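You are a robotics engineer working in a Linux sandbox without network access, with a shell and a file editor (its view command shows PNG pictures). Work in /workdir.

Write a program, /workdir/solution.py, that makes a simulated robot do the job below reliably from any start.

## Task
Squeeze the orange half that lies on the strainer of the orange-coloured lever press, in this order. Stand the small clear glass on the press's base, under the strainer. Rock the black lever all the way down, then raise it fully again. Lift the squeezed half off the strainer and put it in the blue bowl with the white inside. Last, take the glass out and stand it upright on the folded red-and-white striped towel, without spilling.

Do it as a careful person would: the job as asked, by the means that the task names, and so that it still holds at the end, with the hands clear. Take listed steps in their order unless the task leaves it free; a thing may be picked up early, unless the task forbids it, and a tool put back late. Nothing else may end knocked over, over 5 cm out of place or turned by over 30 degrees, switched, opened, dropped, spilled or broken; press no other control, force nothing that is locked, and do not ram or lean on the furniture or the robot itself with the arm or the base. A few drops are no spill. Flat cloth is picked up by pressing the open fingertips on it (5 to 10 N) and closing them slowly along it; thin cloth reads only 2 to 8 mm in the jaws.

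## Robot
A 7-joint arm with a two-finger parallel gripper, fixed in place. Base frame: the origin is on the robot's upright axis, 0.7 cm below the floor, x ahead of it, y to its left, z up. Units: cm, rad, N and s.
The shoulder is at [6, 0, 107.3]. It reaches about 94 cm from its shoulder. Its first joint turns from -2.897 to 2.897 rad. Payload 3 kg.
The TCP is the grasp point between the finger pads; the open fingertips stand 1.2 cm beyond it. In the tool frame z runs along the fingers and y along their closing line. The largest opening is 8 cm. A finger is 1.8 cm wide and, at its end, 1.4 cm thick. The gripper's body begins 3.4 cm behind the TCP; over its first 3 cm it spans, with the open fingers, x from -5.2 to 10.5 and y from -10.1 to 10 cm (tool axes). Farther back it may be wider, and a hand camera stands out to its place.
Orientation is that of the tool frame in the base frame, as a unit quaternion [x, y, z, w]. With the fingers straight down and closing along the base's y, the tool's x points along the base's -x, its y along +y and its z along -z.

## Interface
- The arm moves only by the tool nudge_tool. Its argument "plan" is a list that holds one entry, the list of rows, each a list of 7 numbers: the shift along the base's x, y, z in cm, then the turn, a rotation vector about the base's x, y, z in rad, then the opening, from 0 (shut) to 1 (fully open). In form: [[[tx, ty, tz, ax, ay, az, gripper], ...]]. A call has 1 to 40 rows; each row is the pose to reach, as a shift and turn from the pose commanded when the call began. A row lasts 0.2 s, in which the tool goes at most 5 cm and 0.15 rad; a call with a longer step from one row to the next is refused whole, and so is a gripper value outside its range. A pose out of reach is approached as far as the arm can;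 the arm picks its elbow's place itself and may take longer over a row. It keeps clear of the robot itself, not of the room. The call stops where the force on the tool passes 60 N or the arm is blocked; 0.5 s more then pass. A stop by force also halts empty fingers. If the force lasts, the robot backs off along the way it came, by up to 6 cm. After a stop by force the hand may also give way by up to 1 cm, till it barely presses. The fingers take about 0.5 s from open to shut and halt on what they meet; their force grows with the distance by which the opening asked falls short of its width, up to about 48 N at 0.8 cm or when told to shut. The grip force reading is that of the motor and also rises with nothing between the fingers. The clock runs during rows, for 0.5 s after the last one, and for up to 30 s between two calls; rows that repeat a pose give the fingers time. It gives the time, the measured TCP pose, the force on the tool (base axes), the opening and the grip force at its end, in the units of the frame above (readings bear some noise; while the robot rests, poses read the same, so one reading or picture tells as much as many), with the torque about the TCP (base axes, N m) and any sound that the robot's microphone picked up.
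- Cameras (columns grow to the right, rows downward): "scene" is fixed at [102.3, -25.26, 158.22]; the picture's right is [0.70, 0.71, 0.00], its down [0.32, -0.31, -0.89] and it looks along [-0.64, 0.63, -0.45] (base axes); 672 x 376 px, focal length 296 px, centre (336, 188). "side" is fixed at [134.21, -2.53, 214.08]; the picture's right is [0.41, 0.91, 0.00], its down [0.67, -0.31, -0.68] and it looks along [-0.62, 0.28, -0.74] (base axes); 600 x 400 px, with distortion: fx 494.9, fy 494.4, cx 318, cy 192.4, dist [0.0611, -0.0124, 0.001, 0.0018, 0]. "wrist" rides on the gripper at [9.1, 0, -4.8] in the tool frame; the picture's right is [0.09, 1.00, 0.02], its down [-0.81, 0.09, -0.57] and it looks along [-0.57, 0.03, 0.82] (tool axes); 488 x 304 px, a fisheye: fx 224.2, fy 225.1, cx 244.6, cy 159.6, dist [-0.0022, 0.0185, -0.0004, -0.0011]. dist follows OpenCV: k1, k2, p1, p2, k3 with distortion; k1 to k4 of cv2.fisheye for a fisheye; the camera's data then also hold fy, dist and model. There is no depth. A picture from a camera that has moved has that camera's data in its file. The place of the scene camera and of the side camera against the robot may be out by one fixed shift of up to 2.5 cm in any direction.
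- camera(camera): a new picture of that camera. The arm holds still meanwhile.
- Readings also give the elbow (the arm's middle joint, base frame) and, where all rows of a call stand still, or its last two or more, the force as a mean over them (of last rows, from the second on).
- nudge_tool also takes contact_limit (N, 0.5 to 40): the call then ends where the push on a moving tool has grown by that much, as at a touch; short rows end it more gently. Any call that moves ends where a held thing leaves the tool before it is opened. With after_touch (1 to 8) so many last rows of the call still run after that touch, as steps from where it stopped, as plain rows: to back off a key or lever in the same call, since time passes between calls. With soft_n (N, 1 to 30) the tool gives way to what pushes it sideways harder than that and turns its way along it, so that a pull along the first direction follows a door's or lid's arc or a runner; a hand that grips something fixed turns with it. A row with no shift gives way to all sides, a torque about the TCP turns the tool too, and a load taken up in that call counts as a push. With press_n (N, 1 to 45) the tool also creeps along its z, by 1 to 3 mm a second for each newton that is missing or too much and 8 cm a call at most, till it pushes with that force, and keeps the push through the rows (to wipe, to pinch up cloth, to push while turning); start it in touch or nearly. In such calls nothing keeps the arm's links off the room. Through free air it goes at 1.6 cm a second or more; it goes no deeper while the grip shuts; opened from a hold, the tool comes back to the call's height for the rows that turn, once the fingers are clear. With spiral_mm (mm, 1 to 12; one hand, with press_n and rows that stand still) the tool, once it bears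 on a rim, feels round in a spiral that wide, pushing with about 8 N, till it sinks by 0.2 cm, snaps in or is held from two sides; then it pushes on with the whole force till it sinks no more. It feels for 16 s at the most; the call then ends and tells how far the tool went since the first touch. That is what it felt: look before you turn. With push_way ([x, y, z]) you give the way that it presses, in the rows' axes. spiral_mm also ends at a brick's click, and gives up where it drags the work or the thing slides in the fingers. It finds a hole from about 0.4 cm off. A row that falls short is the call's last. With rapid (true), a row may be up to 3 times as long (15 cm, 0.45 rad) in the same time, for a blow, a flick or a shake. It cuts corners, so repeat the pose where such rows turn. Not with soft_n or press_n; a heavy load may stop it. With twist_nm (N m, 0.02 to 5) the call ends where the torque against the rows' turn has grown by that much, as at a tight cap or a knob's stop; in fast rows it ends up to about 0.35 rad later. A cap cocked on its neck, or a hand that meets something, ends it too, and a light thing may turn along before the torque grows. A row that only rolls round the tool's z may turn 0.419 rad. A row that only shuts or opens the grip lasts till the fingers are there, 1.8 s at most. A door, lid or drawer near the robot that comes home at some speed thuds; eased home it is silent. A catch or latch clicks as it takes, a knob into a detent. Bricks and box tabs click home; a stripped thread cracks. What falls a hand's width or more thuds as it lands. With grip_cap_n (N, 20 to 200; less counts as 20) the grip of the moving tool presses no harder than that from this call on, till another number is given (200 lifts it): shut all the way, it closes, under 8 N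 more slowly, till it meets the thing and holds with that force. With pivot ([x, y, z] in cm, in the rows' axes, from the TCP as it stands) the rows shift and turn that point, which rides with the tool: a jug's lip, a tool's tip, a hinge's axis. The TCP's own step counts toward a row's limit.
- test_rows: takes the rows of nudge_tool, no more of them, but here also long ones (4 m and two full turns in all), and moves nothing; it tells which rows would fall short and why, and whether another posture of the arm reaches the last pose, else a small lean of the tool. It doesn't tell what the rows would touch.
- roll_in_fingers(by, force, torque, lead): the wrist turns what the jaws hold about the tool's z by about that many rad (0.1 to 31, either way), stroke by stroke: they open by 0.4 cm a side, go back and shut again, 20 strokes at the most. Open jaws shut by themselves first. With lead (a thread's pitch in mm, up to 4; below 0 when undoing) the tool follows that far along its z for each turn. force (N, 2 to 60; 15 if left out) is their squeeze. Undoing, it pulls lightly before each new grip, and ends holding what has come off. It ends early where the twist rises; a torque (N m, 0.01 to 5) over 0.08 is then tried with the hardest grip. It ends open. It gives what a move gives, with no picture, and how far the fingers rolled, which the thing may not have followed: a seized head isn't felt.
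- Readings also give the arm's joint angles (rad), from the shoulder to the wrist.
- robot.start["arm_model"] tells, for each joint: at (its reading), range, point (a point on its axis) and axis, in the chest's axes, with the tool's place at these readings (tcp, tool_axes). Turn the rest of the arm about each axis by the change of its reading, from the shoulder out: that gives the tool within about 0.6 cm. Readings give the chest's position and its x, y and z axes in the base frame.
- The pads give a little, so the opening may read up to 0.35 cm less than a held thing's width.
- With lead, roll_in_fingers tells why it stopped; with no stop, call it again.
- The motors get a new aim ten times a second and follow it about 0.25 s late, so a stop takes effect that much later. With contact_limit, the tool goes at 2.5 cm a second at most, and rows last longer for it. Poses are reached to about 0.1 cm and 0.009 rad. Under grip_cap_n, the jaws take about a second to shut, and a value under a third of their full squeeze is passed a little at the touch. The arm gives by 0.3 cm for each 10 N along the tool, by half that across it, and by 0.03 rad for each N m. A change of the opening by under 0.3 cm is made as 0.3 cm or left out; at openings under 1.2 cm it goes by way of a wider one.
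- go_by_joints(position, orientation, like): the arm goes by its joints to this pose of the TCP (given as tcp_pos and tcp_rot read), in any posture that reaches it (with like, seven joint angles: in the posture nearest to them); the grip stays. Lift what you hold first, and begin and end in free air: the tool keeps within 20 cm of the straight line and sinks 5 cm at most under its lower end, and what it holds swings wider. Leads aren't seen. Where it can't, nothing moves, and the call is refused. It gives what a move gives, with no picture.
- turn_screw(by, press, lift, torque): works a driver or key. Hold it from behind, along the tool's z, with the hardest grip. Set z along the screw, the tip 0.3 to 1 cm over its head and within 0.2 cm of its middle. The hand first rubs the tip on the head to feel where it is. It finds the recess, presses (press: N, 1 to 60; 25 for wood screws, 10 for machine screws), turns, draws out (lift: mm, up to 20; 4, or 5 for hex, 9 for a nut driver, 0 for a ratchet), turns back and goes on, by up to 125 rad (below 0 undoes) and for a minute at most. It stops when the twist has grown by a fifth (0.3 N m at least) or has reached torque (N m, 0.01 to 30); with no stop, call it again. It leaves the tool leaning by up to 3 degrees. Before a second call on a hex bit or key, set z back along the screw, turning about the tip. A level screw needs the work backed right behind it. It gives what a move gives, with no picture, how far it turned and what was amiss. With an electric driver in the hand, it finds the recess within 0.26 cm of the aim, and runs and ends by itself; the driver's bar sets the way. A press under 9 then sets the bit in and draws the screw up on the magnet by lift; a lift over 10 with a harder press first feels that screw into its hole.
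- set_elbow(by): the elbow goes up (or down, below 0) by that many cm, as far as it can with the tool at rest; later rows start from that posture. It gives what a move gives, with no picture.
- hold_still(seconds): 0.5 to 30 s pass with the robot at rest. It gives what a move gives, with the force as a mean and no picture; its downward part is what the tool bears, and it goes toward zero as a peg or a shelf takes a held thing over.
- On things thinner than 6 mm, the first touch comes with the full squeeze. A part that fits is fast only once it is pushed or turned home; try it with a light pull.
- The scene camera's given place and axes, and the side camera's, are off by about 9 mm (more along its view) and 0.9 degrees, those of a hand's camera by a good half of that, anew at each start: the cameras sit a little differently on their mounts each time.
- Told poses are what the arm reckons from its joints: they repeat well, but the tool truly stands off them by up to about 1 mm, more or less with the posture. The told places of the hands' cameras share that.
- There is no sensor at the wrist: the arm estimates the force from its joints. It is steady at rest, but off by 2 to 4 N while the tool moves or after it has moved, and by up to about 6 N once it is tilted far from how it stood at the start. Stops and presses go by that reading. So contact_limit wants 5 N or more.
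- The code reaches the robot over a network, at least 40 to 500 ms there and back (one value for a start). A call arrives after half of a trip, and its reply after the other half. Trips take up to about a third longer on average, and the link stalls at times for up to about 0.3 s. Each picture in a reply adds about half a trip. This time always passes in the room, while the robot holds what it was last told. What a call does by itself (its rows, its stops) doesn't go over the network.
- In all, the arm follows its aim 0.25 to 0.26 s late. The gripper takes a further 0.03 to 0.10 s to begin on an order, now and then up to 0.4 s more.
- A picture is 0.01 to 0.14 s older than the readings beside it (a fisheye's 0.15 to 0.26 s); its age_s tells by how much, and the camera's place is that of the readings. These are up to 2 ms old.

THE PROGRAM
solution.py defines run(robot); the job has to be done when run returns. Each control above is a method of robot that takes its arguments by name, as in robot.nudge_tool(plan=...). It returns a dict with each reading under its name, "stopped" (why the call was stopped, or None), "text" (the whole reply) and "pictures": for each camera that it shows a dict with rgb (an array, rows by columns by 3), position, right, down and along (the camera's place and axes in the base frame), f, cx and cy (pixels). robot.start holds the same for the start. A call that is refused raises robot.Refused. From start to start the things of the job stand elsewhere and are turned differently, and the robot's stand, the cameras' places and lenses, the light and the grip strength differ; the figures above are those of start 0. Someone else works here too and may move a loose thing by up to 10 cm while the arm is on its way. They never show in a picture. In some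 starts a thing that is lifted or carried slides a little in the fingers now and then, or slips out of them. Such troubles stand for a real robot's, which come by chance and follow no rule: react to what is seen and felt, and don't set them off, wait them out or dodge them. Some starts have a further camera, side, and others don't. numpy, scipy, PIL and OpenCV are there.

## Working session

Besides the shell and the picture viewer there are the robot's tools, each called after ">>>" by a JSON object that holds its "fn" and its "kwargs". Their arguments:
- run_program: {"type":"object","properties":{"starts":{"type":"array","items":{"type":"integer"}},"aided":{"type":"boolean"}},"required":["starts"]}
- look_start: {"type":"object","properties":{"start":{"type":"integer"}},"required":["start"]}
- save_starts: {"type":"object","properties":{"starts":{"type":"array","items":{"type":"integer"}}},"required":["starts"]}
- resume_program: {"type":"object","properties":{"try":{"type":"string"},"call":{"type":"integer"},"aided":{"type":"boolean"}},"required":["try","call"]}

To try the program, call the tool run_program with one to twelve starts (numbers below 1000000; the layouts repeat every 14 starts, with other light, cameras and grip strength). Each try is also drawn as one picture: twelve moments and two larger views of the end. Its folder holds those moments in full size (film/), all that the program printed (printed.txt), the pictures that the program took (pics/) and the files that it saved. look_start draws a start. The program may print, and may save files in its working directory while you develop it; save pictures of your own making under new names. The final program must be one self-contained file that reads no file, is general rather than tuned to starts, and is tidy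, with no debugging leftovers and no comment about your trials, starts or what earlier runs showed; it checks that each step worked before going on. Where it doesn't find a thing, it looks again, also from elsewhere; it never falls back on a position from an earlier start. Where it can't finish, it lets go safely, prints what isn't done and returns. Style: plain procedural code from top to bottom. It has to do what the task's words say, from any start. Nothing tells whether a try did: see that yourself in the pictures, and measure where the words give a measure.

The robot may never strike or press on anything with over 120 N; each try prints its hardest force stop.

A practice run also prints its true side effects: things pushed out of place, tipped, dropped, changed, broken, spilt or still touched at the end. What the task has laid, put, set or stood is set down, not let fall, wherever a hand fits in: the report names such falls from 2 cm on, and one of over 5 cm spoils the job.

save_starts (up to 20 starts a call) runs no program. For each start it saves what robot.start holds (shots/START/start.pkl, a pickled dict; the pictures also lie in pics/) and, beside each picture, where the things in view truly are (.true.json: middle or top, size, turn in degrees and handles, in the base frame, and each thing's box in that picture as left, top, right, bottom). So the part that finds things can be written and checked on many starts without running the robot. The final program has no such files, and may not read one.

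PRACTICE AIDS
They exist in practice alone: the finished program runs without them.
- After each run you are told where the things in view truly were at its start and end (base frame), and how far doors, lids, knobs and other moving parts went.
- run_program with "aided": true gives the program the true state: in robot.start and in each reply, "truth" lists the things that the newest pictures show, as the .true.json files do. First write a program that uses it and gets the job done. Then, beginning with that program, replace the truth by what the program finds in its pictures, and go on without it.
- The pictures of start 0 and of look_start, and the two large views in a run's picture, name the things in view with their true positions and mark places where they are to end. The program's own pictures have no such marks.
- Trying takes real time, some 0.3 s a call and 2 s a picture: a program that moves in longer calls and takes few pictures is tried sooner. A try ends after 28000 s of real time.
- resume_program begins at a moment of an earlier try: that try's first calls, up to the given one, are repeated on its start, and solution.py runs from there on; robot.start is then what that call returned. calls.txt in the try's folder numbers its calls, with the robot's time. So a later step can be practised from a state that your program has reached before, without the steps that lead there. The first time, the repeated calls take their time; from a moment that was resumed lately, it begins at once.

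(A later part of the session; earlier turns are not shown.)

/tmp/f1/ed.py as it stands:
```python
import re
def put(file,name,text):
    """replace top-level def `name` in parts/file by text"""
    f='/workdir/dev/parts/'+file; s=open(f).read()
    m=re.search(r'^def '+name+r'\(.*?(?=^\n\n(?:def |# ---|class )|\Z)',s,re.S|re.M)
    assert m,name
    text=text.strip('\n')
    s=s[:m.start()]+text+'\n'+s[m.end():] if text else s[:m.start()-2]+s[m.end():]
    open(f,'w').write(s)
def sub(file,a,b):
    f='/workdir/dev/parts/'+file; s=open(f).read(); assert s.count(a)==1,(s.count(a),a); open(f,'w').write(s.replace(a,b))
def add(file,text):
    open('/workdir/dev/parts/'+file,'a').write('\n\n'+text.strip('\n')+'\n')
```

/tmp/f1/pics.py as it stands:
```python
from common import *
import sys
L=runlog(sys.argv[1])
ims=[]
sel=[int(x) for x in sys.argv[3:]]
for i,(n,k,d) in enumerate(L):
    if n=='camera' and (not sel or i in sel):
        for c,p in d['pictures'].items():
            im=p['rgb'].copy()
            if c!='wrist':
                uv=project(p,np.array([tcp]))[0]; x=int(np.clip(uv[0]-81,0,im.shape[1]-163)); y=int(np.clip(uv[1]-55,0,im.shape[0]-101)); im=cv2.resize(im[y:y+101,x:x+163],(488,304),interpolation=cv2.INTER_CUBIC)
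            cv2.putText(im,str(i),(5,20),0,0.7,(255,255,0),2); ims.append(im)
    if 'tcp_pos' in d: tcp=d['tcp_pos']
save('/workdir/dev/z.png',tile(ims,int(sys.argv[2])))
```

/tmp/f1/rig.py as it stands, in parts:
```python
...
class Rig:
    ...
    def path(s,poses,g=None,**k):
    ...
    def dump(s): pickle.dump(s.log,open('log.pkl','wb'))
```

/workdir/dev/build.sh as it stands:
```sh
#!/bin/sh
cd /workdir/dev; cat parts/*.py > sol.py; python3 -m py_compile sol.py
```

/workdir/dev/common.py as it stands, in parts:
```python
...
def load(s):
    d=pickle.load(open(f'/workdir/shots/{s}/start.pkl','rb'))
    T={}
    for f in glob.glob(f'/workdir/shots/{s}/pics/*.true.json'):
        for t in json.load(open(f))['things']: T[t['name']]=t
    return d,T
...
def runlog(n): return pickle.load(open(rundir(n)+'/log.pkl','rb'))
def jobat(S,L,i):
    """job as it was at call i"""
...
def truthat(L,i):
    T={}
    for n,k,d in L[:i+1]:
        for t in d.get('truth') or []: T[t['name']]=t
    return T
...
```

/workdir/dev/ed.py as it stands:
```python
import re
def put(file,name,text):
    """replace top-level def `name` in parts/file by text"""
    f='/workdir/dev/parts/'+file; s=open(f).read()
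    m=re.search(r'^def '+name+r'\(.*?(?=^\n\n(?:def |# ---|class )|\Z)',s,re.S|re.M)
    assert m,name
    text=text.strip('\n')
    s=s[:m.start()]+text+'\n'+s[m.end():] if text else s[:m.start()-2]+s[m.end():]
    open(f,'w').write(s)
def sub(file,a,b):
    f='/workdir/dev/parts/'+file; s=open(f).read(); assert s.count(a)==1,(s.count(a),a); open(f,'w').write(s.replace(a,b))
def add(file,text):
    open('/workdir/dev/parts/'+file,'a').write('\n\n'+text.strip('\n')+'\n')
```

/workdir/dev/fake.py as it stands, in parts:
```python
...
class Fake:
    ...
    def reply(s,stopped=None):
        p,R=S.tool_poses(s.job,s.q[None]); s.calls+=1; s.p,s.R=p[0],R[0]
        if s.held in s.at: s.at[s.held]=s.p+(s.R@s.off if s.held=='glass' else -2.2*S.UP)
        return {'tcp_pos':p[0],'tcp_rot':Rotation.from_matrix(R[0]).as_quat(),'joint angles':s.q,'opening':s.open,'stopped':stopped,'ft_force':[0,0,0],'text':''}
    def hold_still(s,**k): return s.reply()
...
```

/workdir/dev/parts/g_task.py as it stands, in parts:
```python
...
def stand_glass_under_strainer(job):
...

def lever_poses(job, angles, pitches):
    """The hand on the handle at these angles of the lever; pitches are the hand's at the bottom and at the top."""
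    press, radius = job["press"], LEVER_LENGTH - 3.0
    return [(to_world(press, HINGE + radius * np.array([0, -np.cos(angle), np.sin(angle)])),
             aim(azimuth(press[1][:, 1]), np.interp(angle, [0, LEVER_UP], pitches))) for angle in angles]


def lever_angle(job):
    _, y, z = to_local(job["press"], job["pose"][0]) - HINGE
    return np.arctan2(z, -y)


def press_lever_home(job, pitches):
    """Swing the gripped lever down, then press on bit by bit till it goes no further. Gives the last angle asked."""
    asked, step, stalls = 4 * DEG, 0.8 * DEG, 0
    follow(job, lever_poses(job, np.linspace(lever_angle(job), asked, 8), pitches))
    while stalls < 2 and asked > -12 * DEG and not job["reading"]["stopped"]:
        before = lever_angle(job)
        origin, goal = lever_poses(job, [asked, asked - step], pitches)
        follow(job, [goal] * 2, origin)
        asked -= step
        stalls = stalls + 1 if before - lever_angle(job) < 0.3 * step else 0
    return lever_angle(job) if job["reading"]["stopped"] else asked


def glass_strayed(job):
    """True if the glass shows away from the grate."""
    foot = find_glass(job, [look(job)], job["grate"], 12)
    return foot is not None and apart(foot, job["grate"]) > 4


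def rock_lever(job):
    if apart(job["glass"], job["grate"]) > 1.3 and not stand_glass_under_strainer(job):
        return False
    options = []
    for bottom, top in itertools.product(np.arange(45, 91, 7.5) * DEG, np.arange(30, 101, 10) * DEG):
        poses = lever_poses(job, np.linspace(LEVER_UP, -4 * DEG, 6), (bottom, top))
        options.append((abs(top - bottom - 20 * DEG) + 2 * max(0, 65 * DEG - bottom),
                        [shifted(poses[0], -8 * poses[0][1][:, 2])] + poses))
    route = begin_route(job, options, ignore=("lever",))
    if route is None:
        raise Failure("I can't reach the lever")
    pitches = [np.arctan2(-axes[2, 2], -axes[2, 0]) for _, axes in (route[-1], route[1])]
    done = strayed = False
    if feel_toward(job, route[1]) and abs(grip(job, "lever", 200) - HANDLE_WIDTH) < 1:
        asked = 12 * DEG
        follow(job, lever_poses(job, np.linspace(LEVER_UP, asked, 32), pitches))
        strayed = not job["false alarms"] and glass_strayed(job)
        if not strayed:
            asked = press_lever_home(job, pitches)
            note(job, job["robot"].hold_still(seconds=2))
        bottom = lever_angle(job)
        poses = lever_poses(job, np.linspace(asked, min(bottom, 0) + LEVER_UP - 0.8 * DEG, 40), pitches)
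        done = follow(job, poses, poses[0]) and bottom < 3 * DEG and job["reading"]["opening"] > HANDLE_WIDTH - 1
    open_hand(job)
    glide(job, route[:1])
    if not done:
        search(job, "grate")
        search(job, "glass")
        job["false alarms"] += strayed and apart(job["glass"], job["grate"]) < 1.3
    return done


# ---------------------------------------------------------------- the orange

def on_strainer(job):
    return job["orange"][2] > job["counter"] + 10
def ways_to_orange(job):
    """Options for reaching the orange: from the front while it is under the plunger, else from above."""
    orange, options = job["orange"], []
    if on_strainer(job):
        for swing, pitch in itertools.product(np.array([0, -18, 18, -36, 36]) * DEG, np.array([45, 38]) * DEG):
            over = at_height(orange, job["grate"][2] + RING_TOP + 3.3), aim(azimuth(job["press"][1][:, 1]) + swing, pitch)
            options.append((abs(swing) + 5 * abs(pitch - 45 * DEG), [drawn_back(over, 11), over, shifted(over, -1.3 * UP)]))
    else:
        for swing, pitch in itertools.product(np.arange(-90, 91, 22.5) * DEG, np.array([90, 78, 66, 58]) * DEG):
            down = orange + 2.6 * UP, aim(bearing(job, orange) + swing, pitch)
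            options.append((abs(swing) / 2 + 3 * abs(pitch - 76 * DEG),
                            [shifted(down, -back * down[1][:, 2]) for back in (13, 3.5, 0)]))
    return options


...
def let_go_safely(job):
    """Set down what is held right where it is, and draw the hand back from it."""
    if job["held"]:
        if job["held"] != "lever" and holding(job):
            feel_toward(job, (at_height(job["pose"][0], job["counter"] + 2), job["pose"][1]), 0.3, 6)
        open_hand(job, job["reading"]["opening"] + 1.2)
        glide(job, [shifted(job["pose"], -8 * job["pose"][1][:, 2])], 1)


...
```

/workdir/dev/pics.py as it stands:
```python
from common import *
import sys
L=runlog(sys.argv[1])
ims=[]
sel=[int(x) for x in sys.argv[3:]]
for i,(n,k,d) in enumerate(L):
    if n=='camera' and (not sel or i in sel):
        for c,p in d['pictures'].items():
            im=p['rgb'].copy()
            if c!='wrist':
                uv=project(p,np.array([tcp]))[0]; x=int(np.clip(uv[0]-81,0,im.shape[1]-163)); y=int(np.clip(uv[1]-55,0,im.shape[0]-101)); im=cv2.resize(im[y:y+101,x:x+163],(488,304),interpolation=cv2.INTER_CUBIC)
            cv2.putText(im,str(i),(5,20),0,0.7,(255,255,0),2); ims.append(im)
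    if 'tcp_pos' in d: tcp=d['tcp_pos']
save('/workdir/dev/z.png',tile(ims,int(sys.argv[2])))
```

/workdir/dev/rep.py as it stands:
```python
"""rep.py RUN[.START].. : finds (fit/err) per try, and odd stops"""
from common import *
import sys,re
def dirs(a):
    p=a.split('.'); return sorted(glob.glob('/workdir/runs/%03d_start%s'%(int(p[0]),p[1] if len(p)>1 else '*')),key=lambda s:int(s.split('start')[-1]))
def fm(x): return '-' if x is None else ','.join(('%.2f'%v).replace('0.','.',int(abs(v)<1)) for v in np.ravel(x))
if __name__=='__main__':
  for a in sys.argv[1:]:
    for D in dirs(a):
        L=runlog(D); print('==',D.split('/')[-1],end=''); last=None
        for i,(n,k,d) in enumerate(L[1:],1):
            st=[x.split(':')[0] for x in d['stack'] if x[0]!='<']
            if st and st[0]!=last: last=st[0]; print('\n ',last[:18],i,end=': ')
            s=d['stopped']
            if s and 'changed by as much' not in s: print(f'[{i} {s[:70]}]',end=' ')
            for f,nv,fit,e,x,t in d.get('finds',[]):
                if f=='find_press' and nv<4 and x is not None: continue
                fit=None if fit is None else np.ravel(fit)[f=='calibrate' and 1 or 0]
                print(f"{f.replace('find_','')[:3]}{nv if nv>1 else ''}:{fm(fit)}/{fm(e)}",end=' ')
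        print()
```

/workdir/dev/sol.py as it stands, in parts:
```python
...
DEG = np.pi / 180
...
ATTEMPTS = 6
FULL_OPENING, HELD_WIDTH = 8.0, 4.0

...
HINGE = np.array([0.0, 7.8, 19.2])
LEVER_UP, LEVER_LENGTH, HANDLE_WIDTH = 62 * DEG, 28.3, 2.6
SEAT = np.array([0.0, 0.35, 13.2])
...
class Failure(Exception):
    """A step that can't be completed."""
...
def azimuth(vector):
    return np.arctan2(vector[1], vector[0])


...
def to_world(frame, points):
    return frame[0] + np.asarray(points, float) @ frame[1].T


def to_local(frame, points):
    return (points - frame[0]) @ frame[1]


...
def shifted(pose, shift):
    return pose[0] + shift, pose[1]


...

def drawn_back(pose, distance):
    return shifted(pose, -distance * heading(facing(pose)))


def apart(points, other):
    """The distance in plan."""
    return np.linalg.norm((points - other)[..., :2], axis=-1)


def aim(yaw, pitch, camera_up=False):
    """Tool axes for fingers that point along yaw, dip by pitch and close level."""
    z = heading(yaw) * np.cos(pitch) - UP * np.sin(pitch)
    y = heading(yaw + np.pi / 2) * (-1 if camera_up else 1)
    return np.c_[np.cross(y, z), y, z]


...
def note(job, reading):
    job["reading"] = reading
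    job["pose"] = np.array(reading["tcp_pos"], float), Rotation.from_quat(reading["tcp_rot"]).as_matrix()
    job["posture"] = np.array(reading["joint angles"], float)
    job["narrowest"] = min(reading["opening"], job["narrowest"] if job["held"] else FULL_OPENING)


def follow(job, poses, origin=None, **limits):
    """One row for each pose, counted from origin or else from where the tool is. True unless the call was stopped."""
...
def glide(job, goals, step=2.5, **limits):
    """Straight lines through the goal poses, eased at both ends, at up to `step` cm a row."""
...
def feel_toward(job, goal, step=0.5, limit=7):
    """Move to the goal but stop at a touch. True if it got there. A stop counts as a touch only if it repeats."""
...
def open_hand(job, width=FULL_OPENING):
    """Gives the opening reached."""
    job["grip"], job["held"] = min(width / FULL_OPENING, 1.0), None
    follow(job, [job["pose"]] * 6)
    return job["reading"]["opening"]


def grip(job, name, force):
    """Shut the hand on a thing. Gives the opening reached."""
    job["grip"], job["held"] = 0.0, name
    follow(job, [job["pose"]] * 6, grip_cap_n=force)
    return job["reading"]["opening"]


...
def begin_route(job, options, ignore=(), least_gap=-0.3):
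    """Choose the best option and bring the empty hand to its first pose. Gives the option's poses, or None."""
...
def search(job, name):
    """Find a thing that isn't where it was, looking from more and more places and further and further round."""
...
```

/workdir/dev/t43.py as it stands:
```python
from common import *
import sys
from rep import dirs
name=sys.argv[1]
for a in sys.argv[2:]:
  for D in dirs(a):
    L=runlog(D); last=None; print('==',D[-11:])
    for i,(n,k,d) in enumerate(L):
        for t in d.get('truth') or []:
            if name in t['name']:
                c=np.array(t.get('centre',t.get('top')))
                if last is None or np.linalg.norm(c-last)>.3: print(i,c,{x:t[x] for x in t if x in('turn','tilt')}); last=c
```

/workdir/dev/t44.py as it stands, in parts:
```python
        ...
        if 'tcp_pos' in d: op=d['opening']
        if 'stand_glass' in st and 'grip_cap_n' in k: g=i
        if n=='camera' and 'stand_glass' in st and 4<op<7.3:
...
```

```bash
cd /workdir/dev; export OMP_NUM_THREADS=1 OPENBLAS_NUM_THREADS=1; python rep.py 21.37; python t43.py "orange half" 21.37; cat ../runs/021_start37/printed.txt
```

```text
== 021_start37
  first_look 1: roo3:.83/-52.36,-24.48,5.05 
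  survey 6: cal9:.02/.02 pre9:1.04/.81,-.13 fit9:.60/.13,-.58 roo9:.81/-51.97,-23.91,5.55 tow9:.87/1.07 bow9:.53/.31 gla9:.61/.05,.05 
  stand_glass_under_ 37: gla:.66/.09 gla:.68/.05 gla:.65/.18 gla:.72/.09 [49 stopped in row 6: the held thing left the tool; the commanded pose is ] gla3:.75/.09 gla:.66/.17 gla:.67/.15 gla:.67/.17 gla:.75/.16 fit:.37/.10,-1.03 gla3:.67/.16 
  rock_lever 84: gla:.53/.28 [107 stopped in row 19: the arm was blocked (hand on something outside); th] fit3:.48/.19,-.25 gla3:.54/.04 gla:.52/.39 [150 stopped in row 2: the force on the tool passed its limit at 60 N (the ] [152 stopped in row 19: the arm was blocked (hand on something outside); th] fit3:.49/.19,.12 gla3:.53/.10 gla:.53/.23 [200 stopped in row 20: the arm was blocked (hand on something outside); th] fit3:.48/.16,.02 fit3:.48/.16,.02 gla3:.55/.07 gla:.41/.27 
  put_orange_in_bowl 247: [264 stopped in row 8: the held thing left the tool; the commanded pose is ] ora3:.60/2.05 ora:.64/4.68 ora3:.55/1.62 
== 021_start37
0 [ 63.  -15.5 107.6] {'tilt': 0}
107 [ 62.9 -15.8 107.6] {'tilt': 0}
200 [ 62.7 -16.2 107.6] {'tilt': 0}
256 [ 62.7 -16.1 108.7] {'tilt': 0}
257 [ 59.1 -15.8 108.8] {'tilt': 0}
258 [ 59.1 -15.8 108.2] {'tilt': 0}
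262 [ 59.3 -15.7 110.4] {'tilt': 1}
263 [ 52.5 -15.2 110.5] {'tilt': 0}
264 [ 48.5 -37.7  92.7] {'tilt': 146}
265 [ 48.2 -38.7  92.7] {'tilt': 146}
266 [ 48.1 -38.3  92.7] {'tilt': 146}
Stopped: I can't reach the orange half. Not done: putting the orange half in the bowl, standing the glass on the towel.
cpu 41
```

```bash
cd /workdir/dev; export OMP_NUM_THREADS=1 OPENBLAS_NUM_THREADS=1; python show.py 21.37 88 109 | cut -c1-170; echo ...; python show.py 21.37 140 154 | cut -c1-200;  echo ...; python show.py 21.37 232 246 | cut -c1-170
```

```text
88 rock_leve:1123>begin_rou:397 nu p [ 0.  -5.5 49.4] yp 0 80 F [ 1  3 -1] o 8.01 
89 rock_leve:1128>feel_towa:347 nu p [-0.1 -4.1 41.5] yp 0 80 F [1 3 0] o 8.01 
90 rock_leve:1128>grip:365 nu p [ 0.1 -4.1 41.5] yp 0 80 F [2 2 1] o 2.58 
91 rock_leve:1130>follow:323 nu p [  0.2 -16.9  25.1] yp 1 75 F [ 8  3 10] o 2.58 
92 rock_leve:1131>glass_str:1111 cam wrist  juice [0.1 0.2 4.4]t0 orange[-0.   0.2 14.9]t0 lev -14.0
93 rock_leve:1133>press_lev:1099 nu p [  0.2 -17.6  21. ] yp 0 75 F [14 -5 14] o 2.58 
94 rock_leve:1133>press_lev:1103 nu p [  0.2 -17.6  20.7] yp -1 75 F [15 -4 12] o 2.58 
95 rock_leve:1133>press_lev:1103 nu p [  0.2 -17.6  20.4] yp -1 75 F [15 -2 14] o 2.58 
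96 rock_leve:1133>press_lev:1103 nu p [  0.2 -17.6  20. ] yp -1 75 F [15 -2 14] o 2.58  heard: thud
97 rock_leve:1133>press_lev:1103 nu p [  0.2 -17.7  19.6] yp -1 75 F [16 -1 15] o 2.58 
98 rock_leve:1133>press_lev:1103 nu p [  0.2 -17.7  19.4] yp -1 75 F [14 -2 13] o 2.58 
99 rock_leve:1133>press_lev:1103 nu p [  0.2 -17.7  19. ] yp -1 75 F [13 -3 14] o 2.58 
100 rock_leve:1133>press_lev:1103 nu p [  0.2 -17.6  18.7] yp -1 75 F [14 -4 16] o 2.58 
101 rock_leve:1133>press_lev:1103 nu p [  0.2 -17.6  18.7] yp -2 75 F [ 11 -10  24] o 2.58 
102 rock_leve:1133>press_lev:1103 nu p [  0.2 -17.6  18.5] yp -2 75 F [14 -6 24] o 2.58 
103 rock_leve:1133>press_lev:1103 nu p [  0.2 -17.8  17.3] yp -1 77 F [11 -4  9] o 1.31 
104 rock_leve:1133>press_lev:1103 nu p [  0.2 -17.8  17.3] yp -2 77 F [ 13 -10  16] o 1.22 
105 rock_leve:1133>press_lev:1103 nu p [  0.2 -17.8  17.3] yp -2 77 F [ 12 -11  24] o 1.22 
106 rock_leve:1134 ho p [  0.2 -17.8  17.3] yp -2 77 F [ 12 -11  24] o 1.22 
107 rock_leve:1137>follow:323 nu p [  0.2 -17.4  25.3] yp -179 82 F [10 -6 -2] o 0.83 in row 19: the arm was blocked (hand on something outside)
108 rock_leve:1138>open_hand:358 nu p [ -0.1 -17.   25.8] yp -173 86 F [4 5 8] o 7.96 
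109 rock_leve:1139>glide:340 nu p [-0.1 -5.6 48.9] yp -2 80 F [ 0  1 -1] o 7.96 
...
140 rock_leve:1133>press_lev:1099 nu p [  0.2 -17.5  21. ] yp 1 75 F [18 -2 14] o 2.58 
141 rock_leve:1133>press_lev:1103 nu p [  0.2 -17.5  20.7] yp 1 75 F [18  0 12] o 2.58 
142 rock_leve:1133>press_lev:1103 nu p [  0.2 -17.5  20.3] yp 1 75 F [17 -2 14] o 2.58  heard: thud
143 rock_leve:1133>press_lev:1103 nu p [  0.2 -17.6  20. ] yp 1 75 F [16 -2 14] o 2.58 
144 rock_leve:1133>press_lev:1103 nu p [  0.2 -17.6  19.6] yp 1 75 F [17 -3 13] o 2.58 
145 rock_leve:1133>press_lev:1103 nu p [  0.2 -17.6  19.3] yp 1 75 F [17 -1 15] o 2.58 
146 rock_leve:1133>press_lev:1103 nu p [  0.2 -17.6  19.1] yp 1 75 F [16  0 17] o 2.58 
147 rock_leve:1133>press_lev:1103 nu p [  0.2 -17.6  19. ] yp 1 75 F [15 -2 22] o 2.58 
148 rock_leve:1133>press_lev:1103 nu p [  0.2 -17.5  18.8] yp 1 75 F [15  0 23] o 2.58 
149 rock_leve:1133>press_lev:1103 nu p [  0.2 -17.5  18.6] yp 1 75 F [15 -3 28] o 2.58 
150 rock_leve:1133>press_lev:1103 nu p [  0.1 -17.8  17.6] yp 0 79 F [3 1 4] o 1.22 in row 2: the force on the tool passed its limit at 60 N (the readings are from after the stop)
151 rock_leve:1134 ho p [  0.1 -17.8  17.6] yp -1 79 F [ 2 -3  5] o 1.14 
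152 rock_leve:1137>follow:323 nu p [  0.1 -16.9  26.1] yp 178 80 F [ -3 -26  15] o 0.99 in row 19: the arm was blocked (hand on something outside)
153 rock_leve:1138>open_hand:358 nu p [  0.1 -16.8  26.4] yp 178 84 F [1 4 6] o 7.96 
154 rock_leve:1139>glide:340 nu p [-0.  -5.8 48.7] yp 2 81 F [0 0 0] o 7.96 
...
232 rock_leve:1131>glass_str:1111 cam wrist  juice [0.2 0.4 4.4]t0 orange[ 0.   0.4 14.9]t0 lev -14.0
233 rock_leve:1133>press_lev:1099 nu p [  0.1 -17.6  21.1] yp 0 82 F [ 7 -4 13] o 2.58 
234 rock_leve:1133>press_lev:1103 nu p [  0.1 -17.6  20.6] yp 0 82 F [ 7 -7 12] o 2.58 
235 rock_leve:1133>press_lev:1103 nu p [  0.1 -17.6  20.3] yp 0 82 F [ 7 -9 12] o 2.58 
236 rock_leve:1133>press_lev:1103 nu p [  0.1 -17.6  20. ] yp 0 82 F [ 7 -7 14] o 2.58  heard: thud
237 rock_leve:1133>press_lev:1103 nu p [  0.1 -17.7  19.6] yp 0 82 F [ 7 -6 14] o 2.58 
238 rock_leve:1133>press_lev:1103 nu p [  0.1 -17.7  19.2] yp 0 82 F [ 8 -8 13] o 2.58 
239 rock_leve:1133>press_lev:1103 nu p [  0.1 -17.6  18.9] yp 0 82 F [ 8 -7 14] o 2.58 
240 rock_leve:1133>press_lev:1103 nu p [  0.1 -17.6  18.7] yp 0 82 F [ 9 -8 16] o 2.58 
241 rock_leve:1133>press_lev:1103 nu p [  0.1 -17.6  18.7] yp 0 82 F [ 8 -9 23] o 2.58 
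242 rock_leve:1133>press_lev:1103 nu p [  0.1 -17.6  18.7] yp -1 82 F [  8 -10  30] o 2.58 
243 rock_leve:1134 ho p [  0.1 -17.6  18.7] yp -1 82 F [ 8 -9 31] o 2.58 
244 rock_leve:1137>follow:323 nu p [ 0.1 -4.9 40.6] yp 0 82 F [7 2 2] o 2.58 
245 rock_leve:1138>open_hand:358 nu p [ 0.  -4.7 40.8] yp 0 82 F [1 2 3] o 8.01 
246 rock_leve:1139>glide:340 nu p [-0.1 -5.6 49.2] yp -1 79 F [ 1  1 -2] o 8.01 
```

```bash
cd /workdir/dev; export OMP_NUM_THREADS=1 OPENBLAS_NUM_THREADS=1; cat > t46.py <<'EOF'
"""lever history"""
from common import *
import sys, sol as S
from rep import dirs
for a in sys.argv[1:]:
  for D in dirs(a):
    L=runlog(D); o=[]; H=[]
    for i,(n,k,d) in enumerate(L[1:],1):
        st=' '.join(d['stack'])
        if 'rock_lever' not in st or 'stand_glass' in st: continue
        P=d['job']['press']
        if 'tcp_pos' in d:
            x,y,z=S.to_local(P,np.array(d['tcp_pos']))-S.HINGE; ang=np.degrees(np.arctan2(z,-y)); F=np.array(d['ft_force'])@P[1]
            if 'grip_cap_n' in k: o.append(f"|{d['grasp_force']:.0f}N"); F0=F; H=[]
            if 'press_lever_home' in st: H.append((ang,F[2]-F0[2],'t'*('thud' in d['text']),F[0]-F0[0],d['opening']))
            if n=='hold_still' and H: o.append('x%.0f '%H[0][3]+'thud@'+','.join('%.1f'%h[0] for h in H if h[2])+' '+' '.join('%.1f/%.0f'%h[:2] for h in H[:1]+H[-4:])+(' o%.1f'%H[-1][4])*(H[-1][4]<2.4))
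        elif 'glass_strayed' in st:
            o+=['%.1f'%(-t['now']-ang) for t in d.get('truth',[]) if 'lever' in t['name']]
    if o: print(D[-11:].replace('_start','.'),*o)
EOF
python t46.py 11 17 18 21
```

```text
011.14 |29N -0.4 x3 thud@3.3 4.0/9 1.0/9 0.4/12 0.4/18 0.4/26
011.17 |68N -0.1 x-0 thud@2.3 4.1/8 0.9/10 0.3/12 0.1/17 0.1/23
011.18 |29N -0.4 x3 thud@3.0 4.6/11 0.7/14 0.4/18 0.4/23 0.3/27
011.26 |63N 0.0 x3 thud@2.5 4.0/7 0.2/10 -0.0/15 -0.0/23 -0.1/29
017.14 |29N -0.4 x8 thud@3.4 4.3/9 1.1/9 0.5/10 0.4/16 0.4/23
017.15 |39N 0.3 x4 thud@2.7 4.5/12 0.4/12 -0.3/14 -0.4/19 -0.4/24
017.19 |22N 0.1 x4 thud@2.6 4.2/12 0.4/14 -0.2/15 -0.2/22 -0.2/28
017.22 |47N 0.0 x4 thud@2.6 4.1/3 0.3/6 -0.1/10 -0.1/17 -0.1/24
017.23 |52N 0.5 x8 thud@1.6 4.1/13 -0.5/14 -0.9/18 -0.9/27 -0.9/32
017.24 |52N 0.0 x3 thud@2.6 4.1/5 0.9/5 0.2/5 -0.0/11 -0.0/17
017.25 |57N -0.3 x9 thud@2.7 4.3/11 0.3/13 -0.0/18 -0.0/26 -0.0/34
017.27 |36N -0.6 x1 thud@3.3 4.0/4 1.0/6 0.6/8 0.6/14 0.6/21
017.32 |36N 0.3 x3 thud@2.4 4.1/14 0.2/15 -0.4/15 -0.7/19 -0.7/25
018.16 |49N -0.2 x5 thud@3.3 4.1/8 0.9/8 0.4/9 0.3/15 0.2/22
018.20 |65N 0.3 x0 thud@2.5 4.1/9 0.1/7 -0.4/7 -0.5/15 -0.5/21
018.21 |63N -0.5 x4 thud@3.4 4.2/11 1.0/11 0.4/13 0.4/21 0.4/27
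018.26 |63N 0.4 x4 thud@2.6 4.3/11 0.2/13 -0.4/14 -0.5/18 -0.5/25
018.28 |49N -0.7 x12 thud@3.4 4.2/4 1.3/6 0.8/8 0.8/16 0.8/22
018.29 |27N -0.1 x4 thud@ 4.1/10 1.0/11 0.3/13 0.2/19 0.1/25
018.30 |41N -0.1 x3 thud@2.6 4.2/6 0.4/7 0.2/11 0.1/17 0.1/22
018.31 |36N -0.6 x4 thud@3.5 4.3/2 1.1/4 0.8/6 0.8/13 0.8/22
018.33 |45N -0.6 x-1 thud@3.3 4.2/8 1.1/11 0.5/14 0.5/22 0.5/27
018.34 |20N -0.3 x3 thud@3.2 4.0/3 0.9/5 0.4/7 0.3/12 0.3/20
018.35 |48N 0.0 x8 thud@2.6 4.2/12 0.4/12 0.1/16 0.0/22 0.0/29
018.40 |23N -0.2 x4 thud@3.3 4.1/9 0.9/10 0.4/11 0.3/18 0.3/24
021.16 |49N -0.2 x4 thud@3.3 4.0/7 0.9/7 0.3/9 0.2/16 0.2/21
021.26 |63N 0.5 x1 thud@1.7 4.2/9 -0.5/13 -0.9/16 -0.9/23 -0.9/31
021.36 |58N -0.4 x-0 thud@3.2 4.0/3 0.8/4 0.3/6 0.2/14 0.2/21
021.37 |31N 0.6 x12 thud@1.8 4.1/13 -1.7/24 -4.3/9 -4.3/15 -4.3/23 o1.2 |31N 0.1 x13 thud@2.6 4.1/13 -0.4/22 -0.9/22 -1.3/27 -3.6/4 o1.2 |30N 0.0 x9 thud@ 4.3/12 -1.2/27 -4.3/13 -4.3/18 -4.4/23 o1.3 |31N 0.6 x5 thud@1.7 4.2/14 -0.7/14 -1.2/17 -1.2/23 -1.2/31
021.38 |56N -0.4 x0 thud@3.3 4.2/7 1.0/6 0.5/9 0.5/18 0.5/25
021.39 |47N -0.3 x-2 thud@2.7 4.2/7 0.4/9 0.1/15 0.1/22 0.1/32
021.41 |61N -0.3 x5 thud@2.6 4.1/10 1.0/9 0.4/11 0.2/17 0.2/24
021.42 |67N -0.6 x9 thud@3.4 4.1/3 1.1/5 0.6/9 0.6/15 0.6/21
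021.43 |52N -0.4 x6 thud@3.2 3.9/5 0.9/5 0.5/9 0.5/14 0.5/19
021.44 |48N -0.1 x2 thud@3.2 4.0/2 1.0/2 0.4/4 0.2/9 0.2/16
021.45 |23N -0.1 x10 thud@2.7 4.3/10 0.4/12 -0.2/13 -0.3/18 -0.3/24
021.46 |38N -0.6 x8 thud@ 4.5/10 0.9/14 0.6/17 0.6/21 0.5/27
```

```bash
cd /workdir/dev; export OMP_NUM_THREADS=1 OPENBLAS_NUM_THREADS=1; cp -r parts parts_v4; python - <<'EOF'
from ed import *
put('g_task','lever_poses','''def lever_poses(job, angles, pitches):
    """The middle of the pads on the handle at these angles of the lever; pitches are the hand's at the bottom and the top."""
    press, radius = job["press"], LEVER_LENGTH - 3.0
    poses = [(to_world(press, HINGE + radius * np.array([0, -np.cos(angle), np.sin(angle)])),
              aim(azimuth(press[1][:, 1]), np.interp(angle, [0, LEVER_UP], pitches))) for angle in angles]
    return [withdrawn(pose, 0.35) for pose in poses]
''')
put('g_task','lever_angle','''def lever_angle(job):
    _, y, z = to_local(job["press"], withdrawn(job["pose"], -0.35)[0]) - HINGE
    return np.arctan2(z, -y)
''')
put('g_task','press_lever_home','''def press_lever_home(job, pitches):
    """Swing the gripped lever down, then press on bit by bit till it no longer follows. Gives the last angle asked."""
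    asked, step = 4 * DEG, 0.5 * DEG
    follow(job, lever_poses(job, np.r_[np.linspace(lever_angle(job), asked, 8), asked], pitches))
    lag = lever_angle(job) - asked
    while asked > -4 * DEG and not job["reading"]["stopped"] and on_handle(job):
        origin, goal = lever_poses(job, [asked, asked - step], pitches)
        follow(job, [goal] * 2, origin)
        asked -= step
        if asked + lag + 0.8 * DEG < lever_angle(job) < LEVER_DOWN:
            break
    return lever_angle(job) if job["reading"]["stopped"] else asked
''')
sub('g_task','def press_lever_home(','''def on_handle(job):
    return abs(job["reading"]["opening"] - HANDLE_WIDTH) < 0.6


def press_lever_home(''')
put('g_task','rock_lever','''def rock_lever(job):
    if apart(job["glass"], job["grate"]) > 1.3 and not stand_glass_under_strainer(job):
        return False
    options = []
    for bottom, top in itertools.product(np.arange(45, 91, 7.5) * DEG, np.arange(30, 101, 10) * DEG):
        poses = lever_poses(job, np.linspace(LEVER_UP, -4 * DEG, 6), (bottom, top))
        options.append((abs(top - bottom - 20 * DEG) + 2 * max(0, 65 * DEG - bottom), [withdrawn(poses[0], 8)] + poses))
    route = begin_route(job, options, ignore=("lever",))
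    if route is None:
        raise Failure("I can't reach the lever")
    pitches = [np.arctan2(-axes[2, 2], -axes[2, 0]) for _, axes in (route[-1], route[1])]
    done = strayed = False
    if feel_toward(job, route[1]):
        grip(job, "lever", 200)
    if on_handle(job):
        asked = 12 * DEG
        follow(job, lever_poses(job, np.linspace(LEVER_UP, asked, 32), pitches))
        strayed = not job["false alarms"] and glass_strayed(job)
        if not strayed:
            asked = press_lever_home(job, pitches)
            note(job, job["robot"].hold_still(seconds=2))
        if not on_handle(job):
            # Fingers that have slid past the handle would hook under it on the way up.
            open_hand(job)
        bottom = lever_angle(job)
        poses = lever_poses(job, np.linspace(asked, min(bottom, 0) + LEVER_UP - 0.8 * DEG, 40), pitches)
        done = follow(job, poses, poses[0]) and bottom < LEVER_DOWN and on_handle(job)
    open_hand(job)
    glide(job, route[:1])
    if not done:
        search(job, "grate")
        search(job, "glass")
        job["false alarms"] += strayed and apart(job["glass"], job["grate"]) < 1.3
    return done
''')
sub('b_geom','def apart(','''def withdrawn(pose, distance):
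    """The pose moved back along the fingers."""
    return shifted(pose, -distance * pose[1][:, 2])


def apart(''')
sub('b_geom','''def drawn_back(pose, distance):
''','''def drawn_back(pose, distance):
    """The pose moved back on the level."""
''')
sub('a_head','LEVER_UP, LEVER_LENGTH, HANDLE_WIDTH = 62 * DEG, 28.3, 2.6','LEVER_UP, LEVER_DOWN, LEVER_LENGTH, HANDLE_WIDTH = 62 * DEG, 2.5 * DEG, 28.3, 2.6')
sub('g_task','[shifted(down, -back * down[1][:, 2]) for back in (13, 3.5, 0)]','[withdrawn(down, back) for back in (13, 3.5, 0)]')
sub('g_task','[shifted(job["pose"], -8 * job["pose"][1][:, 2])]','[withdrawn(job["pose"], 8)]')
EOF
./build.sh; python show.py 21.37 260 305 | grep -v " go " | cut -c1-150; python - <<'EOF'
from common import *
L=runlog('21.37'); print([i for i,x in enumerate(L) if i>262 and x[0]=='camera']); T=truthat(L,len(L)-1); print(T['orange half']); print(T['cereal bowl'])
EOF
```

```text
260 put_orang:1221>pick_up_o:1215 nu p [-0.1 -3.9 14.8] yp 0 45 F [1 3 2] o 7.96 
261 put_orang:1221>pick_up_o:1216 nu p [-0.1 -3.9 14.9] yp 0 44 F [0 2 5] o 6.46 
262 put_orang:1221>pick_up_o:1217 nu p [-0.1 -3.9 17.1] yp 0 45 F [ 0  3 -2] o 6.44 
263 put_orang:1221>pick_up_o:1217 nu p [  0.  -10.7  17.2] yp 0 45 F [0 4 0] o 6.44 
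264 put_orang:1221>deliver:954 nu p [10.1 -7.  15.7] yp -27 63 F [0 1 1] o 1.51 in row 8: the held thing left the tool heard: thud
265 put_orang:1221>deliver:954 ho p [10.1 -7.  15.7] yp -27 63 F [0 1 0] o 0.0 
266 put_orang:1235>lose_oran:1185 nu p [10.1 -7.  15.7] yp -27 63 F [0 1 0] o 4.0 
267 put_orang:1235>lose_oran:1186 nu p [10.1 -7.  15.7] yp -27 63 F [0 1 0] o 4.0 
268 put_orang:1235>lose_oran:1187 nu p [10.1 -7.  15.7] yp -27 63 F [0 1 0] o 8.01 
271 put_orang:1235>lose_oran:1188 nu p [  7. -13.  22.] yp -98 90 F [ 1  0 -1] o 8.01 
272 put_orang:1235>lose_oran:1188 cam wrist  juice [0.2 0.4 4.4]t0 orange[ 23.5 -11.9  -0. ]t146
275 put_orang:1235>lose_oran:1188 nu p [ -2.6 -14.5  19.8] yp -57 71 F [1 1 0] o 8.01 
276 put_orang:1235>lose_oran:1188 cam wrist  juice [0.2 0.4 4.4]t0 orange[ 23.5 -11.9  -0. ]t146
279 put_orang:1235>lose_oran:1188 nu p [ 11.7 -16.7  22.8] yp 15 85 F [0 0 1] o 8.01 
280 put_orang:1235>lose_oran:1188 cam wrist  juice [0.2 0.4 4.4]t0 orange[ 23.5 -11.9  -0. ]t146
283 put_orang:1221>pick_up_o:1205 nu p [ 21.3 -16.8  11.6] yp -38 58 F [-1  2  2] o 8.01 
284 put_orang:1221>pick_up_o:1209 cam wrist  juice [0.2 0.4 4.4]t0 orange[ 23.5 -11.9  -0. ]t146
285 put_orang:1235>lose_oran:1185 nu p [ 21.3 -16.8  11.6] yp -38 58 F [-1  2  2] o 4.0 
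286 put_orang:1235>lose_oran:1186 nu p [ 21.3 -16.9  13.1] yp -38 58 F [0 1 1] o 4.0 
287 put_orang:1235>lose_oran:1187 nu p [ 21.3 -16.9  13.1] yp -38 58 F [0 1 1] o 8.01 
290 put_orang:1235>lose_oran:1188 nu p [ 16.7 -21.8  21.9] yp -178 90 F [ 1  1 -2] o 8.01 
291 put_orang:1235>lose_oran:1188 cam wrist  juice [0.2 0.4 4.4]t0 orange[ 23.5 -11.9  -0. ]t146
293 put_orang:1235>lose_oran:1188 nu p [ 11.8 -19.1  22.8] yp -70 85 F [1 2 0] o 8.01 
294 put_orang:1235>lose_oran:1188 cam wrist  juice [0.2 0.4 4.4]t0 orange[ 23.5 -11.9  -0. ]t146
297 put_orang:1235>lose_oran:1188 nu p [ 19.9 -31.4  29.2] yp -4 85 F [0 1 2] o 8.01 
298 put_orang:1235>lose_oran:1188 cam wrist  juice [0.2 0.4 4.4]t0 orange[ 23.5 -11.9  -0. ]t146
299  ho p [ 19.8 -31.4  29.2] yp -4 85 F [0 1 2] o 8.01 
300  cam wrist  juice [0.2 0.4 4.4]t0 orange[ 23.5 -11.9  -0. ]t146
301  cam scene  juice [0.2 0.4 4.4]t0 orange[ 23.5 -11.9  -0. ]t146
[272, 276, 280, 284, 291, 294, 298, 300, 301]
{'name': 'orange half', 'centre': [48.1, -38.3, 92.7], 'size': [7.2, 7.2, 3.5], 'yaw': 111.0, 'tilt': 146, 'foot_top_z': [88.7, 96.6]}
{'name': 'cereal bowl', 'centre': [59.5, -36.5, 93.7], 'size': [15.0, 14.3, 5.9], 'yaw': -16.0, 'tilt': 0, 'foot_top_z': [90.7, 96.6]}Traceback (most recent call last):
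  File "<stdin>", line 2, in <module>
  File "/workdir/dev/ed.py", line 4, in put
    f='/workdir/dev/parts/'+file; s=open(f).read()
                                    ~~~~^^^
FileNotFoundError: [Errno 2] No such file or directory: '/workdir/dev/parts/g_task'
```

```bash
cd /workdir/dev; export OMP_NUM_THREADS=1 OPENBLAS_NUM_THREADS=1; sed -i "s#'/workdir/dev/parts/'+file#'/workdir/dev/parts/'+file.replace('.py','')+'.py'#" ed.py; python - <<'EOF'
from ed import *
put('g_task','lever_poses','''def lever_poses(job, angles, pitches):
    """The pads' middle on the handle at these angles of the lever; pitches are the hand's at the bottom and the top."""
    press, radius = job["press"], LEVER_LENGTH - 3.0
    poses = [(to_world(press, HINGE + radius * np.array([0, -np.cos(angle), np.sin(angle)])),
              aim(azimuth(press[1][:, 1]), np.interp(angle, [0, LEVER_UP], pitches))) for angle in angles]
    return [withdrawn(pose, PAD_MIDDLE) for pose in poses]
''')
sub('g_task','to_local(job["press"], job["pose"][0]) - HINGE','to_local(job["press"], withdrawn(job["pose"], -PAD_MIDDLE)[0]) - HINGE')
put('g_task','press_lever_home','''def press_lever_home(job, pitches):
    """Swing the gripped lever down, then press on bit by bit till it no longer follows. Gives the last angle asked."""
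    asked, step = 4 * DEG, 0.5 * DEG
    follow(job, lever_poses(job, np.r_[np.linspace(lever_angle(job), asked, 8), asked], pitches))
    lag = lever_angle(job) - asked
    while asked > -4 * DEG and not job["reading"]["stopped"] and on_handle(job):
        origin, goal = lever_poses(job, [asked, asked - step], pitches)
        follow(job, [goal] * 2, origin)
        asked -= step
        if asked + lag + 0.8 * DEG < lever_angle(job) < LEVER_DOWN:
            break
    return lever_angle(job) if job["reading"]["stopped"] else asked
''')
sub('g_task','def press_lever_home(','''def on_handle(job):
    return abs(job["reading"]["opening"] - HANDLE_WIDTH) < 0.6


def press_lever_home(''')
sub('g_task','''2 * max(0, 65 * DEG - bottom),
                        [shifted(poses[0], -8 * poses[0][1][:, 2])] + poses))''','''2 * max(0, 65 * DEG - bottom), [withdrawn(poses[0], 8)] + poses))''')
sub('g_task','''    if feel_toward(job, route[1]) and abs(grip(job, "lever", 200) - HANDLE_WIDTH) < 1:
''','''    if feel_toward(job, route[1]):
        grip(job, "lever", 200)
    if on_handle(job):
''')
sub('g_task','''        bottom = lever_angle(job)
''','''        if not on_handle(job):
            # Fingers that have slid past the handle would hook under it on the way up.
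            open_hand(job)
        bottom = lever_angle(job)
''')
sub('g_task','bottom < 3 * DEG and job["reading"]["opening"] > HANDLE_WIDTH - 1','bottom < LEVER_DOWN and on_handle(job)')
sub('b_geom','def apart(','''def withdrawn(pose, distance):
    """The pose moved back along the fingers."""
    return shifted(pose, -distance * pose[1][:, 2])


def apart(''')
sub('b_geom','''def drawn_back(pose, distance):
''','''def drawn_back(pose, distance):
    """The pose moved back on the level."""
''')
sub('a_head','LEVER_UP, LEVER_LENGTH, HANDLE_WIDTH = 62 * DEG, 28.3, 2.6','LEVER_UP, LEVER_DOWN, LEVER_LENGTH, HANDLE_WIDTH = 62 * DEG, 2.5 * DEG, 28.3, 2.6')
sub('a_head','FULL_OPENING, HELD_WIDTH = 8.0, 4.0','FULL_OPENING, HELD_WIDTH, PAD_MIDDLE = 8.0, 4.0, 0.35')
sub('g_task','[shifted(down, -back * down[1][:, 2]) for back in (13, 3.5, 0)]','[withdrawn(down, back) for back in (13, 3.5, 0)]')
sub('g_task','[shifted(job["pose"], -8 * job["pose"][1][:, 2])]','[withdrawn(job["pose"], 8)]')
EOF
./build.sh; python pics.py 21.37 3 272 276 280 284 291 294
```

```text
(no output)
```

View /workdir/dev/z.png

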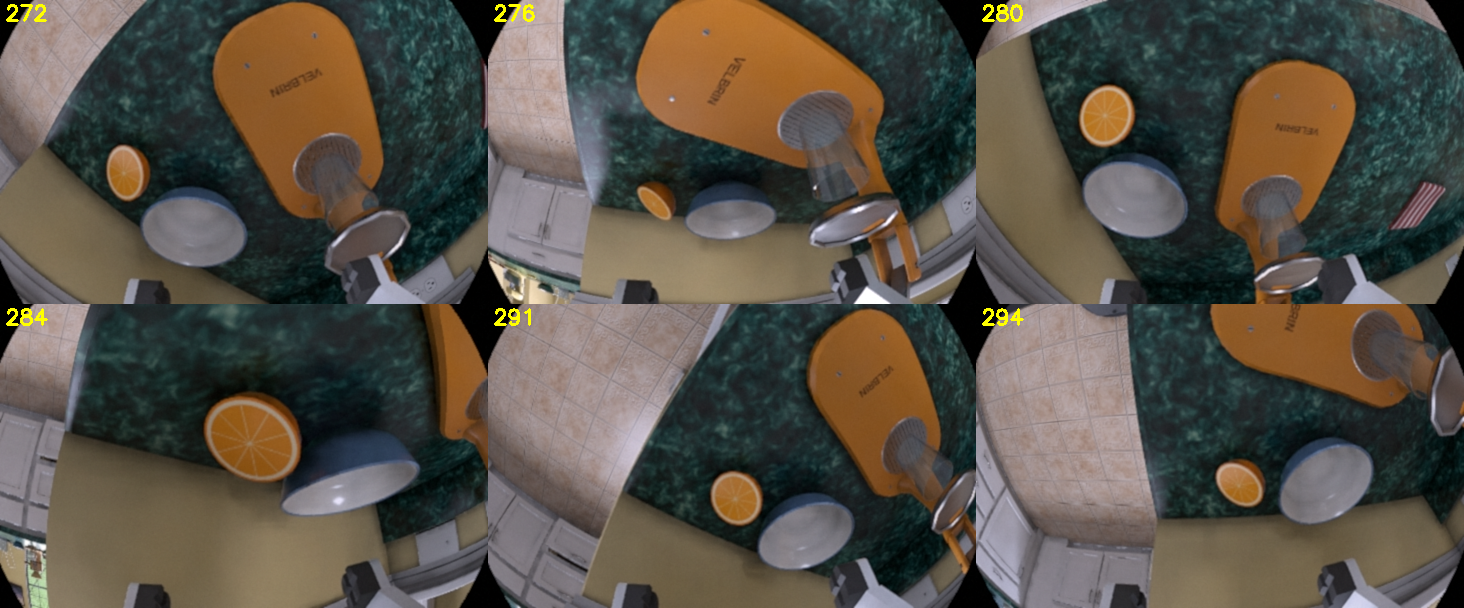

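```bash
cd /workdir/dev; export OMP_NUM_THREADS=1 OPENBLAS_NUM_THREADS=1; cat > lay.py <<'EOF'
from common import *
from rep import dirs
import os
def layouts(S):
    f='/workdir/dev/lay.pkl'
    if not os.path.exists(f):
        out={}
        for a in ('21','18','17','11'):
          for D in dirs(a):
            s=int(D.split('start')[-1]); L=runlog(D)
            I=[i for i,x in enumerate(L) if i and any('put_orange' in t for t in x[2]['stack'])]
            if I and s not in out:
                job=jobat(S,L,I[0]); out[s]={k:v for k,v in job.items() if k not in('robot','reading')}
        pickle.dump(out,open(f,'wb'))
    return pickle.load(open(f,'rb'))
if __name__=='__main__':
    import sol as S
    J=layouts(S)
    for l in range(14):
        ss=[s for s in sorted(J) if s%14==l]
        if not ss: continue
        j=J[ss[0]]; P=j['press']
        print(l,ss,'bowl',S.to_local(P,j['bowl'])[:2].round(0),'towel',S.to_local(P,j['towel'])[:2].round(0),'robot',S.to_local(P,j['shoulder'])[:2].round(0),'press in room',S.to_local(j['room'],P[0])[:2].round(0),'bowl in room',S.to_local(j['room'],j['bowl'])[:2].round(0))
EOF
python lay.py; cat exp.py
```

```text
0 [14, 28, 42] bowl [ 18. -33.] towel [-33.  16.] robot [-55. -56.] press in room [-50.  37.] bowl in room [-29.   7.]
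1 [15, 29, 43] bowl [21. 10.] towel [-32.  -2.] robot [ 20. -68.] press in room [-60.  30.] bowl in room [-38.  38.]
2 [16, 30, 44] bowl [21. -4.] towel [-40.   1.] robot [-11. -69.] press in room [-49.  33.] bowl in room [-31.  24.]
3 [17, 31, 45] bowl [ 19. -12.] towel [-40.   4.] robot [-29. -61.] press in room [-34.  31.] bowl in room [-12.  26.]
4 [18, 32, 46] bowl [37. -5.] towel [-36.   3.] robot [-11. -81.] press in room [-53.  38.] bowl in room [-16.  39.]
5 [19, 33] bowl [32.  0.] towel [-33.   8.] robot [  6. -69.] press in room [-43.  32.] bowl in room [-12.  27.]
6 [20, 34] bowl [24. -4.] towel [-29.  14.] robot [-32. -54.] press in room [-57.  29.] bowl in room [-33.  28.]
7 [21, 35] bowl [ 20. -21.] towel [-31.   9.] robot [-25. -66.] press in room [-35.  31.] bowl in room [-11.  13.]
8 [22, 36] bowl [21.  3.] towel [-39.  15.] robot [ 11. -47.] press in room [-51.  23.] bowl in room [-31.  28.]
9 [23, 37] bowl [21. -2.] towel [-44.   5.] robot [-12. -58.] press in room [-32.  31.] bowl in room [-12.  26.]
10 [24, 38] bowl [26.  2.] towel [-41.  -9.] robot [ 20. -58.] press in room [-49.  25.] bowl in room [-24.  20.]
11 [25, 39] bowl [ 26. -13.] towel [-19.  21.] robot [  4. -51.] press in room [-41.  32.] bowl in room [-14.  20.]
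12 [26, 40] bowl [21. -2.] towel [-17.  19.] robot [-27. -53.] press in room [-48.  30.] bowl in room [-27.  32.]
13 [27, 41] bowl [31. 13.] towel [-30.  -2.] robot [-11. -60.] press in room [-54.  30.] bowl in room [-21.  35.]
import sys; sys.path.insert(0,'/workdir/dev')
from common import *
import sol as S, harness
from sol import *
def setup(robot,run,i):
    L=runlog(run); job=jobat(S,L,i); r=harness.Rec(robot); job['robot']=r; job['held']=None; job['grate']=job['press'][0]; job['false alarms']=0; note(job,robot.start); return job,r
def st(job,tag=''):
    d=job['reading']; print(tag,'t',d['t'],to_local(job['press'],job['pose'][0]).round(2),'o',d['opening'],d['grasp_force'],'F',(np.array(d['ft_force'])@job['press'][1]).round(),(d['stopped'] or '')[:45])
def tr(job,r,n='orange half'):
    r.camera(camera='wrist'); t=r.T[n]; print('   ',n,to_local(job['press'],np.array(t['centre'])).round(2),'tool',to_local(job['pose'],np.array(t['centre'])).round(2),'tilt',t['tilt'])
def done(r): pickle.dump(r.log,open('log.pkl','wb'))
```

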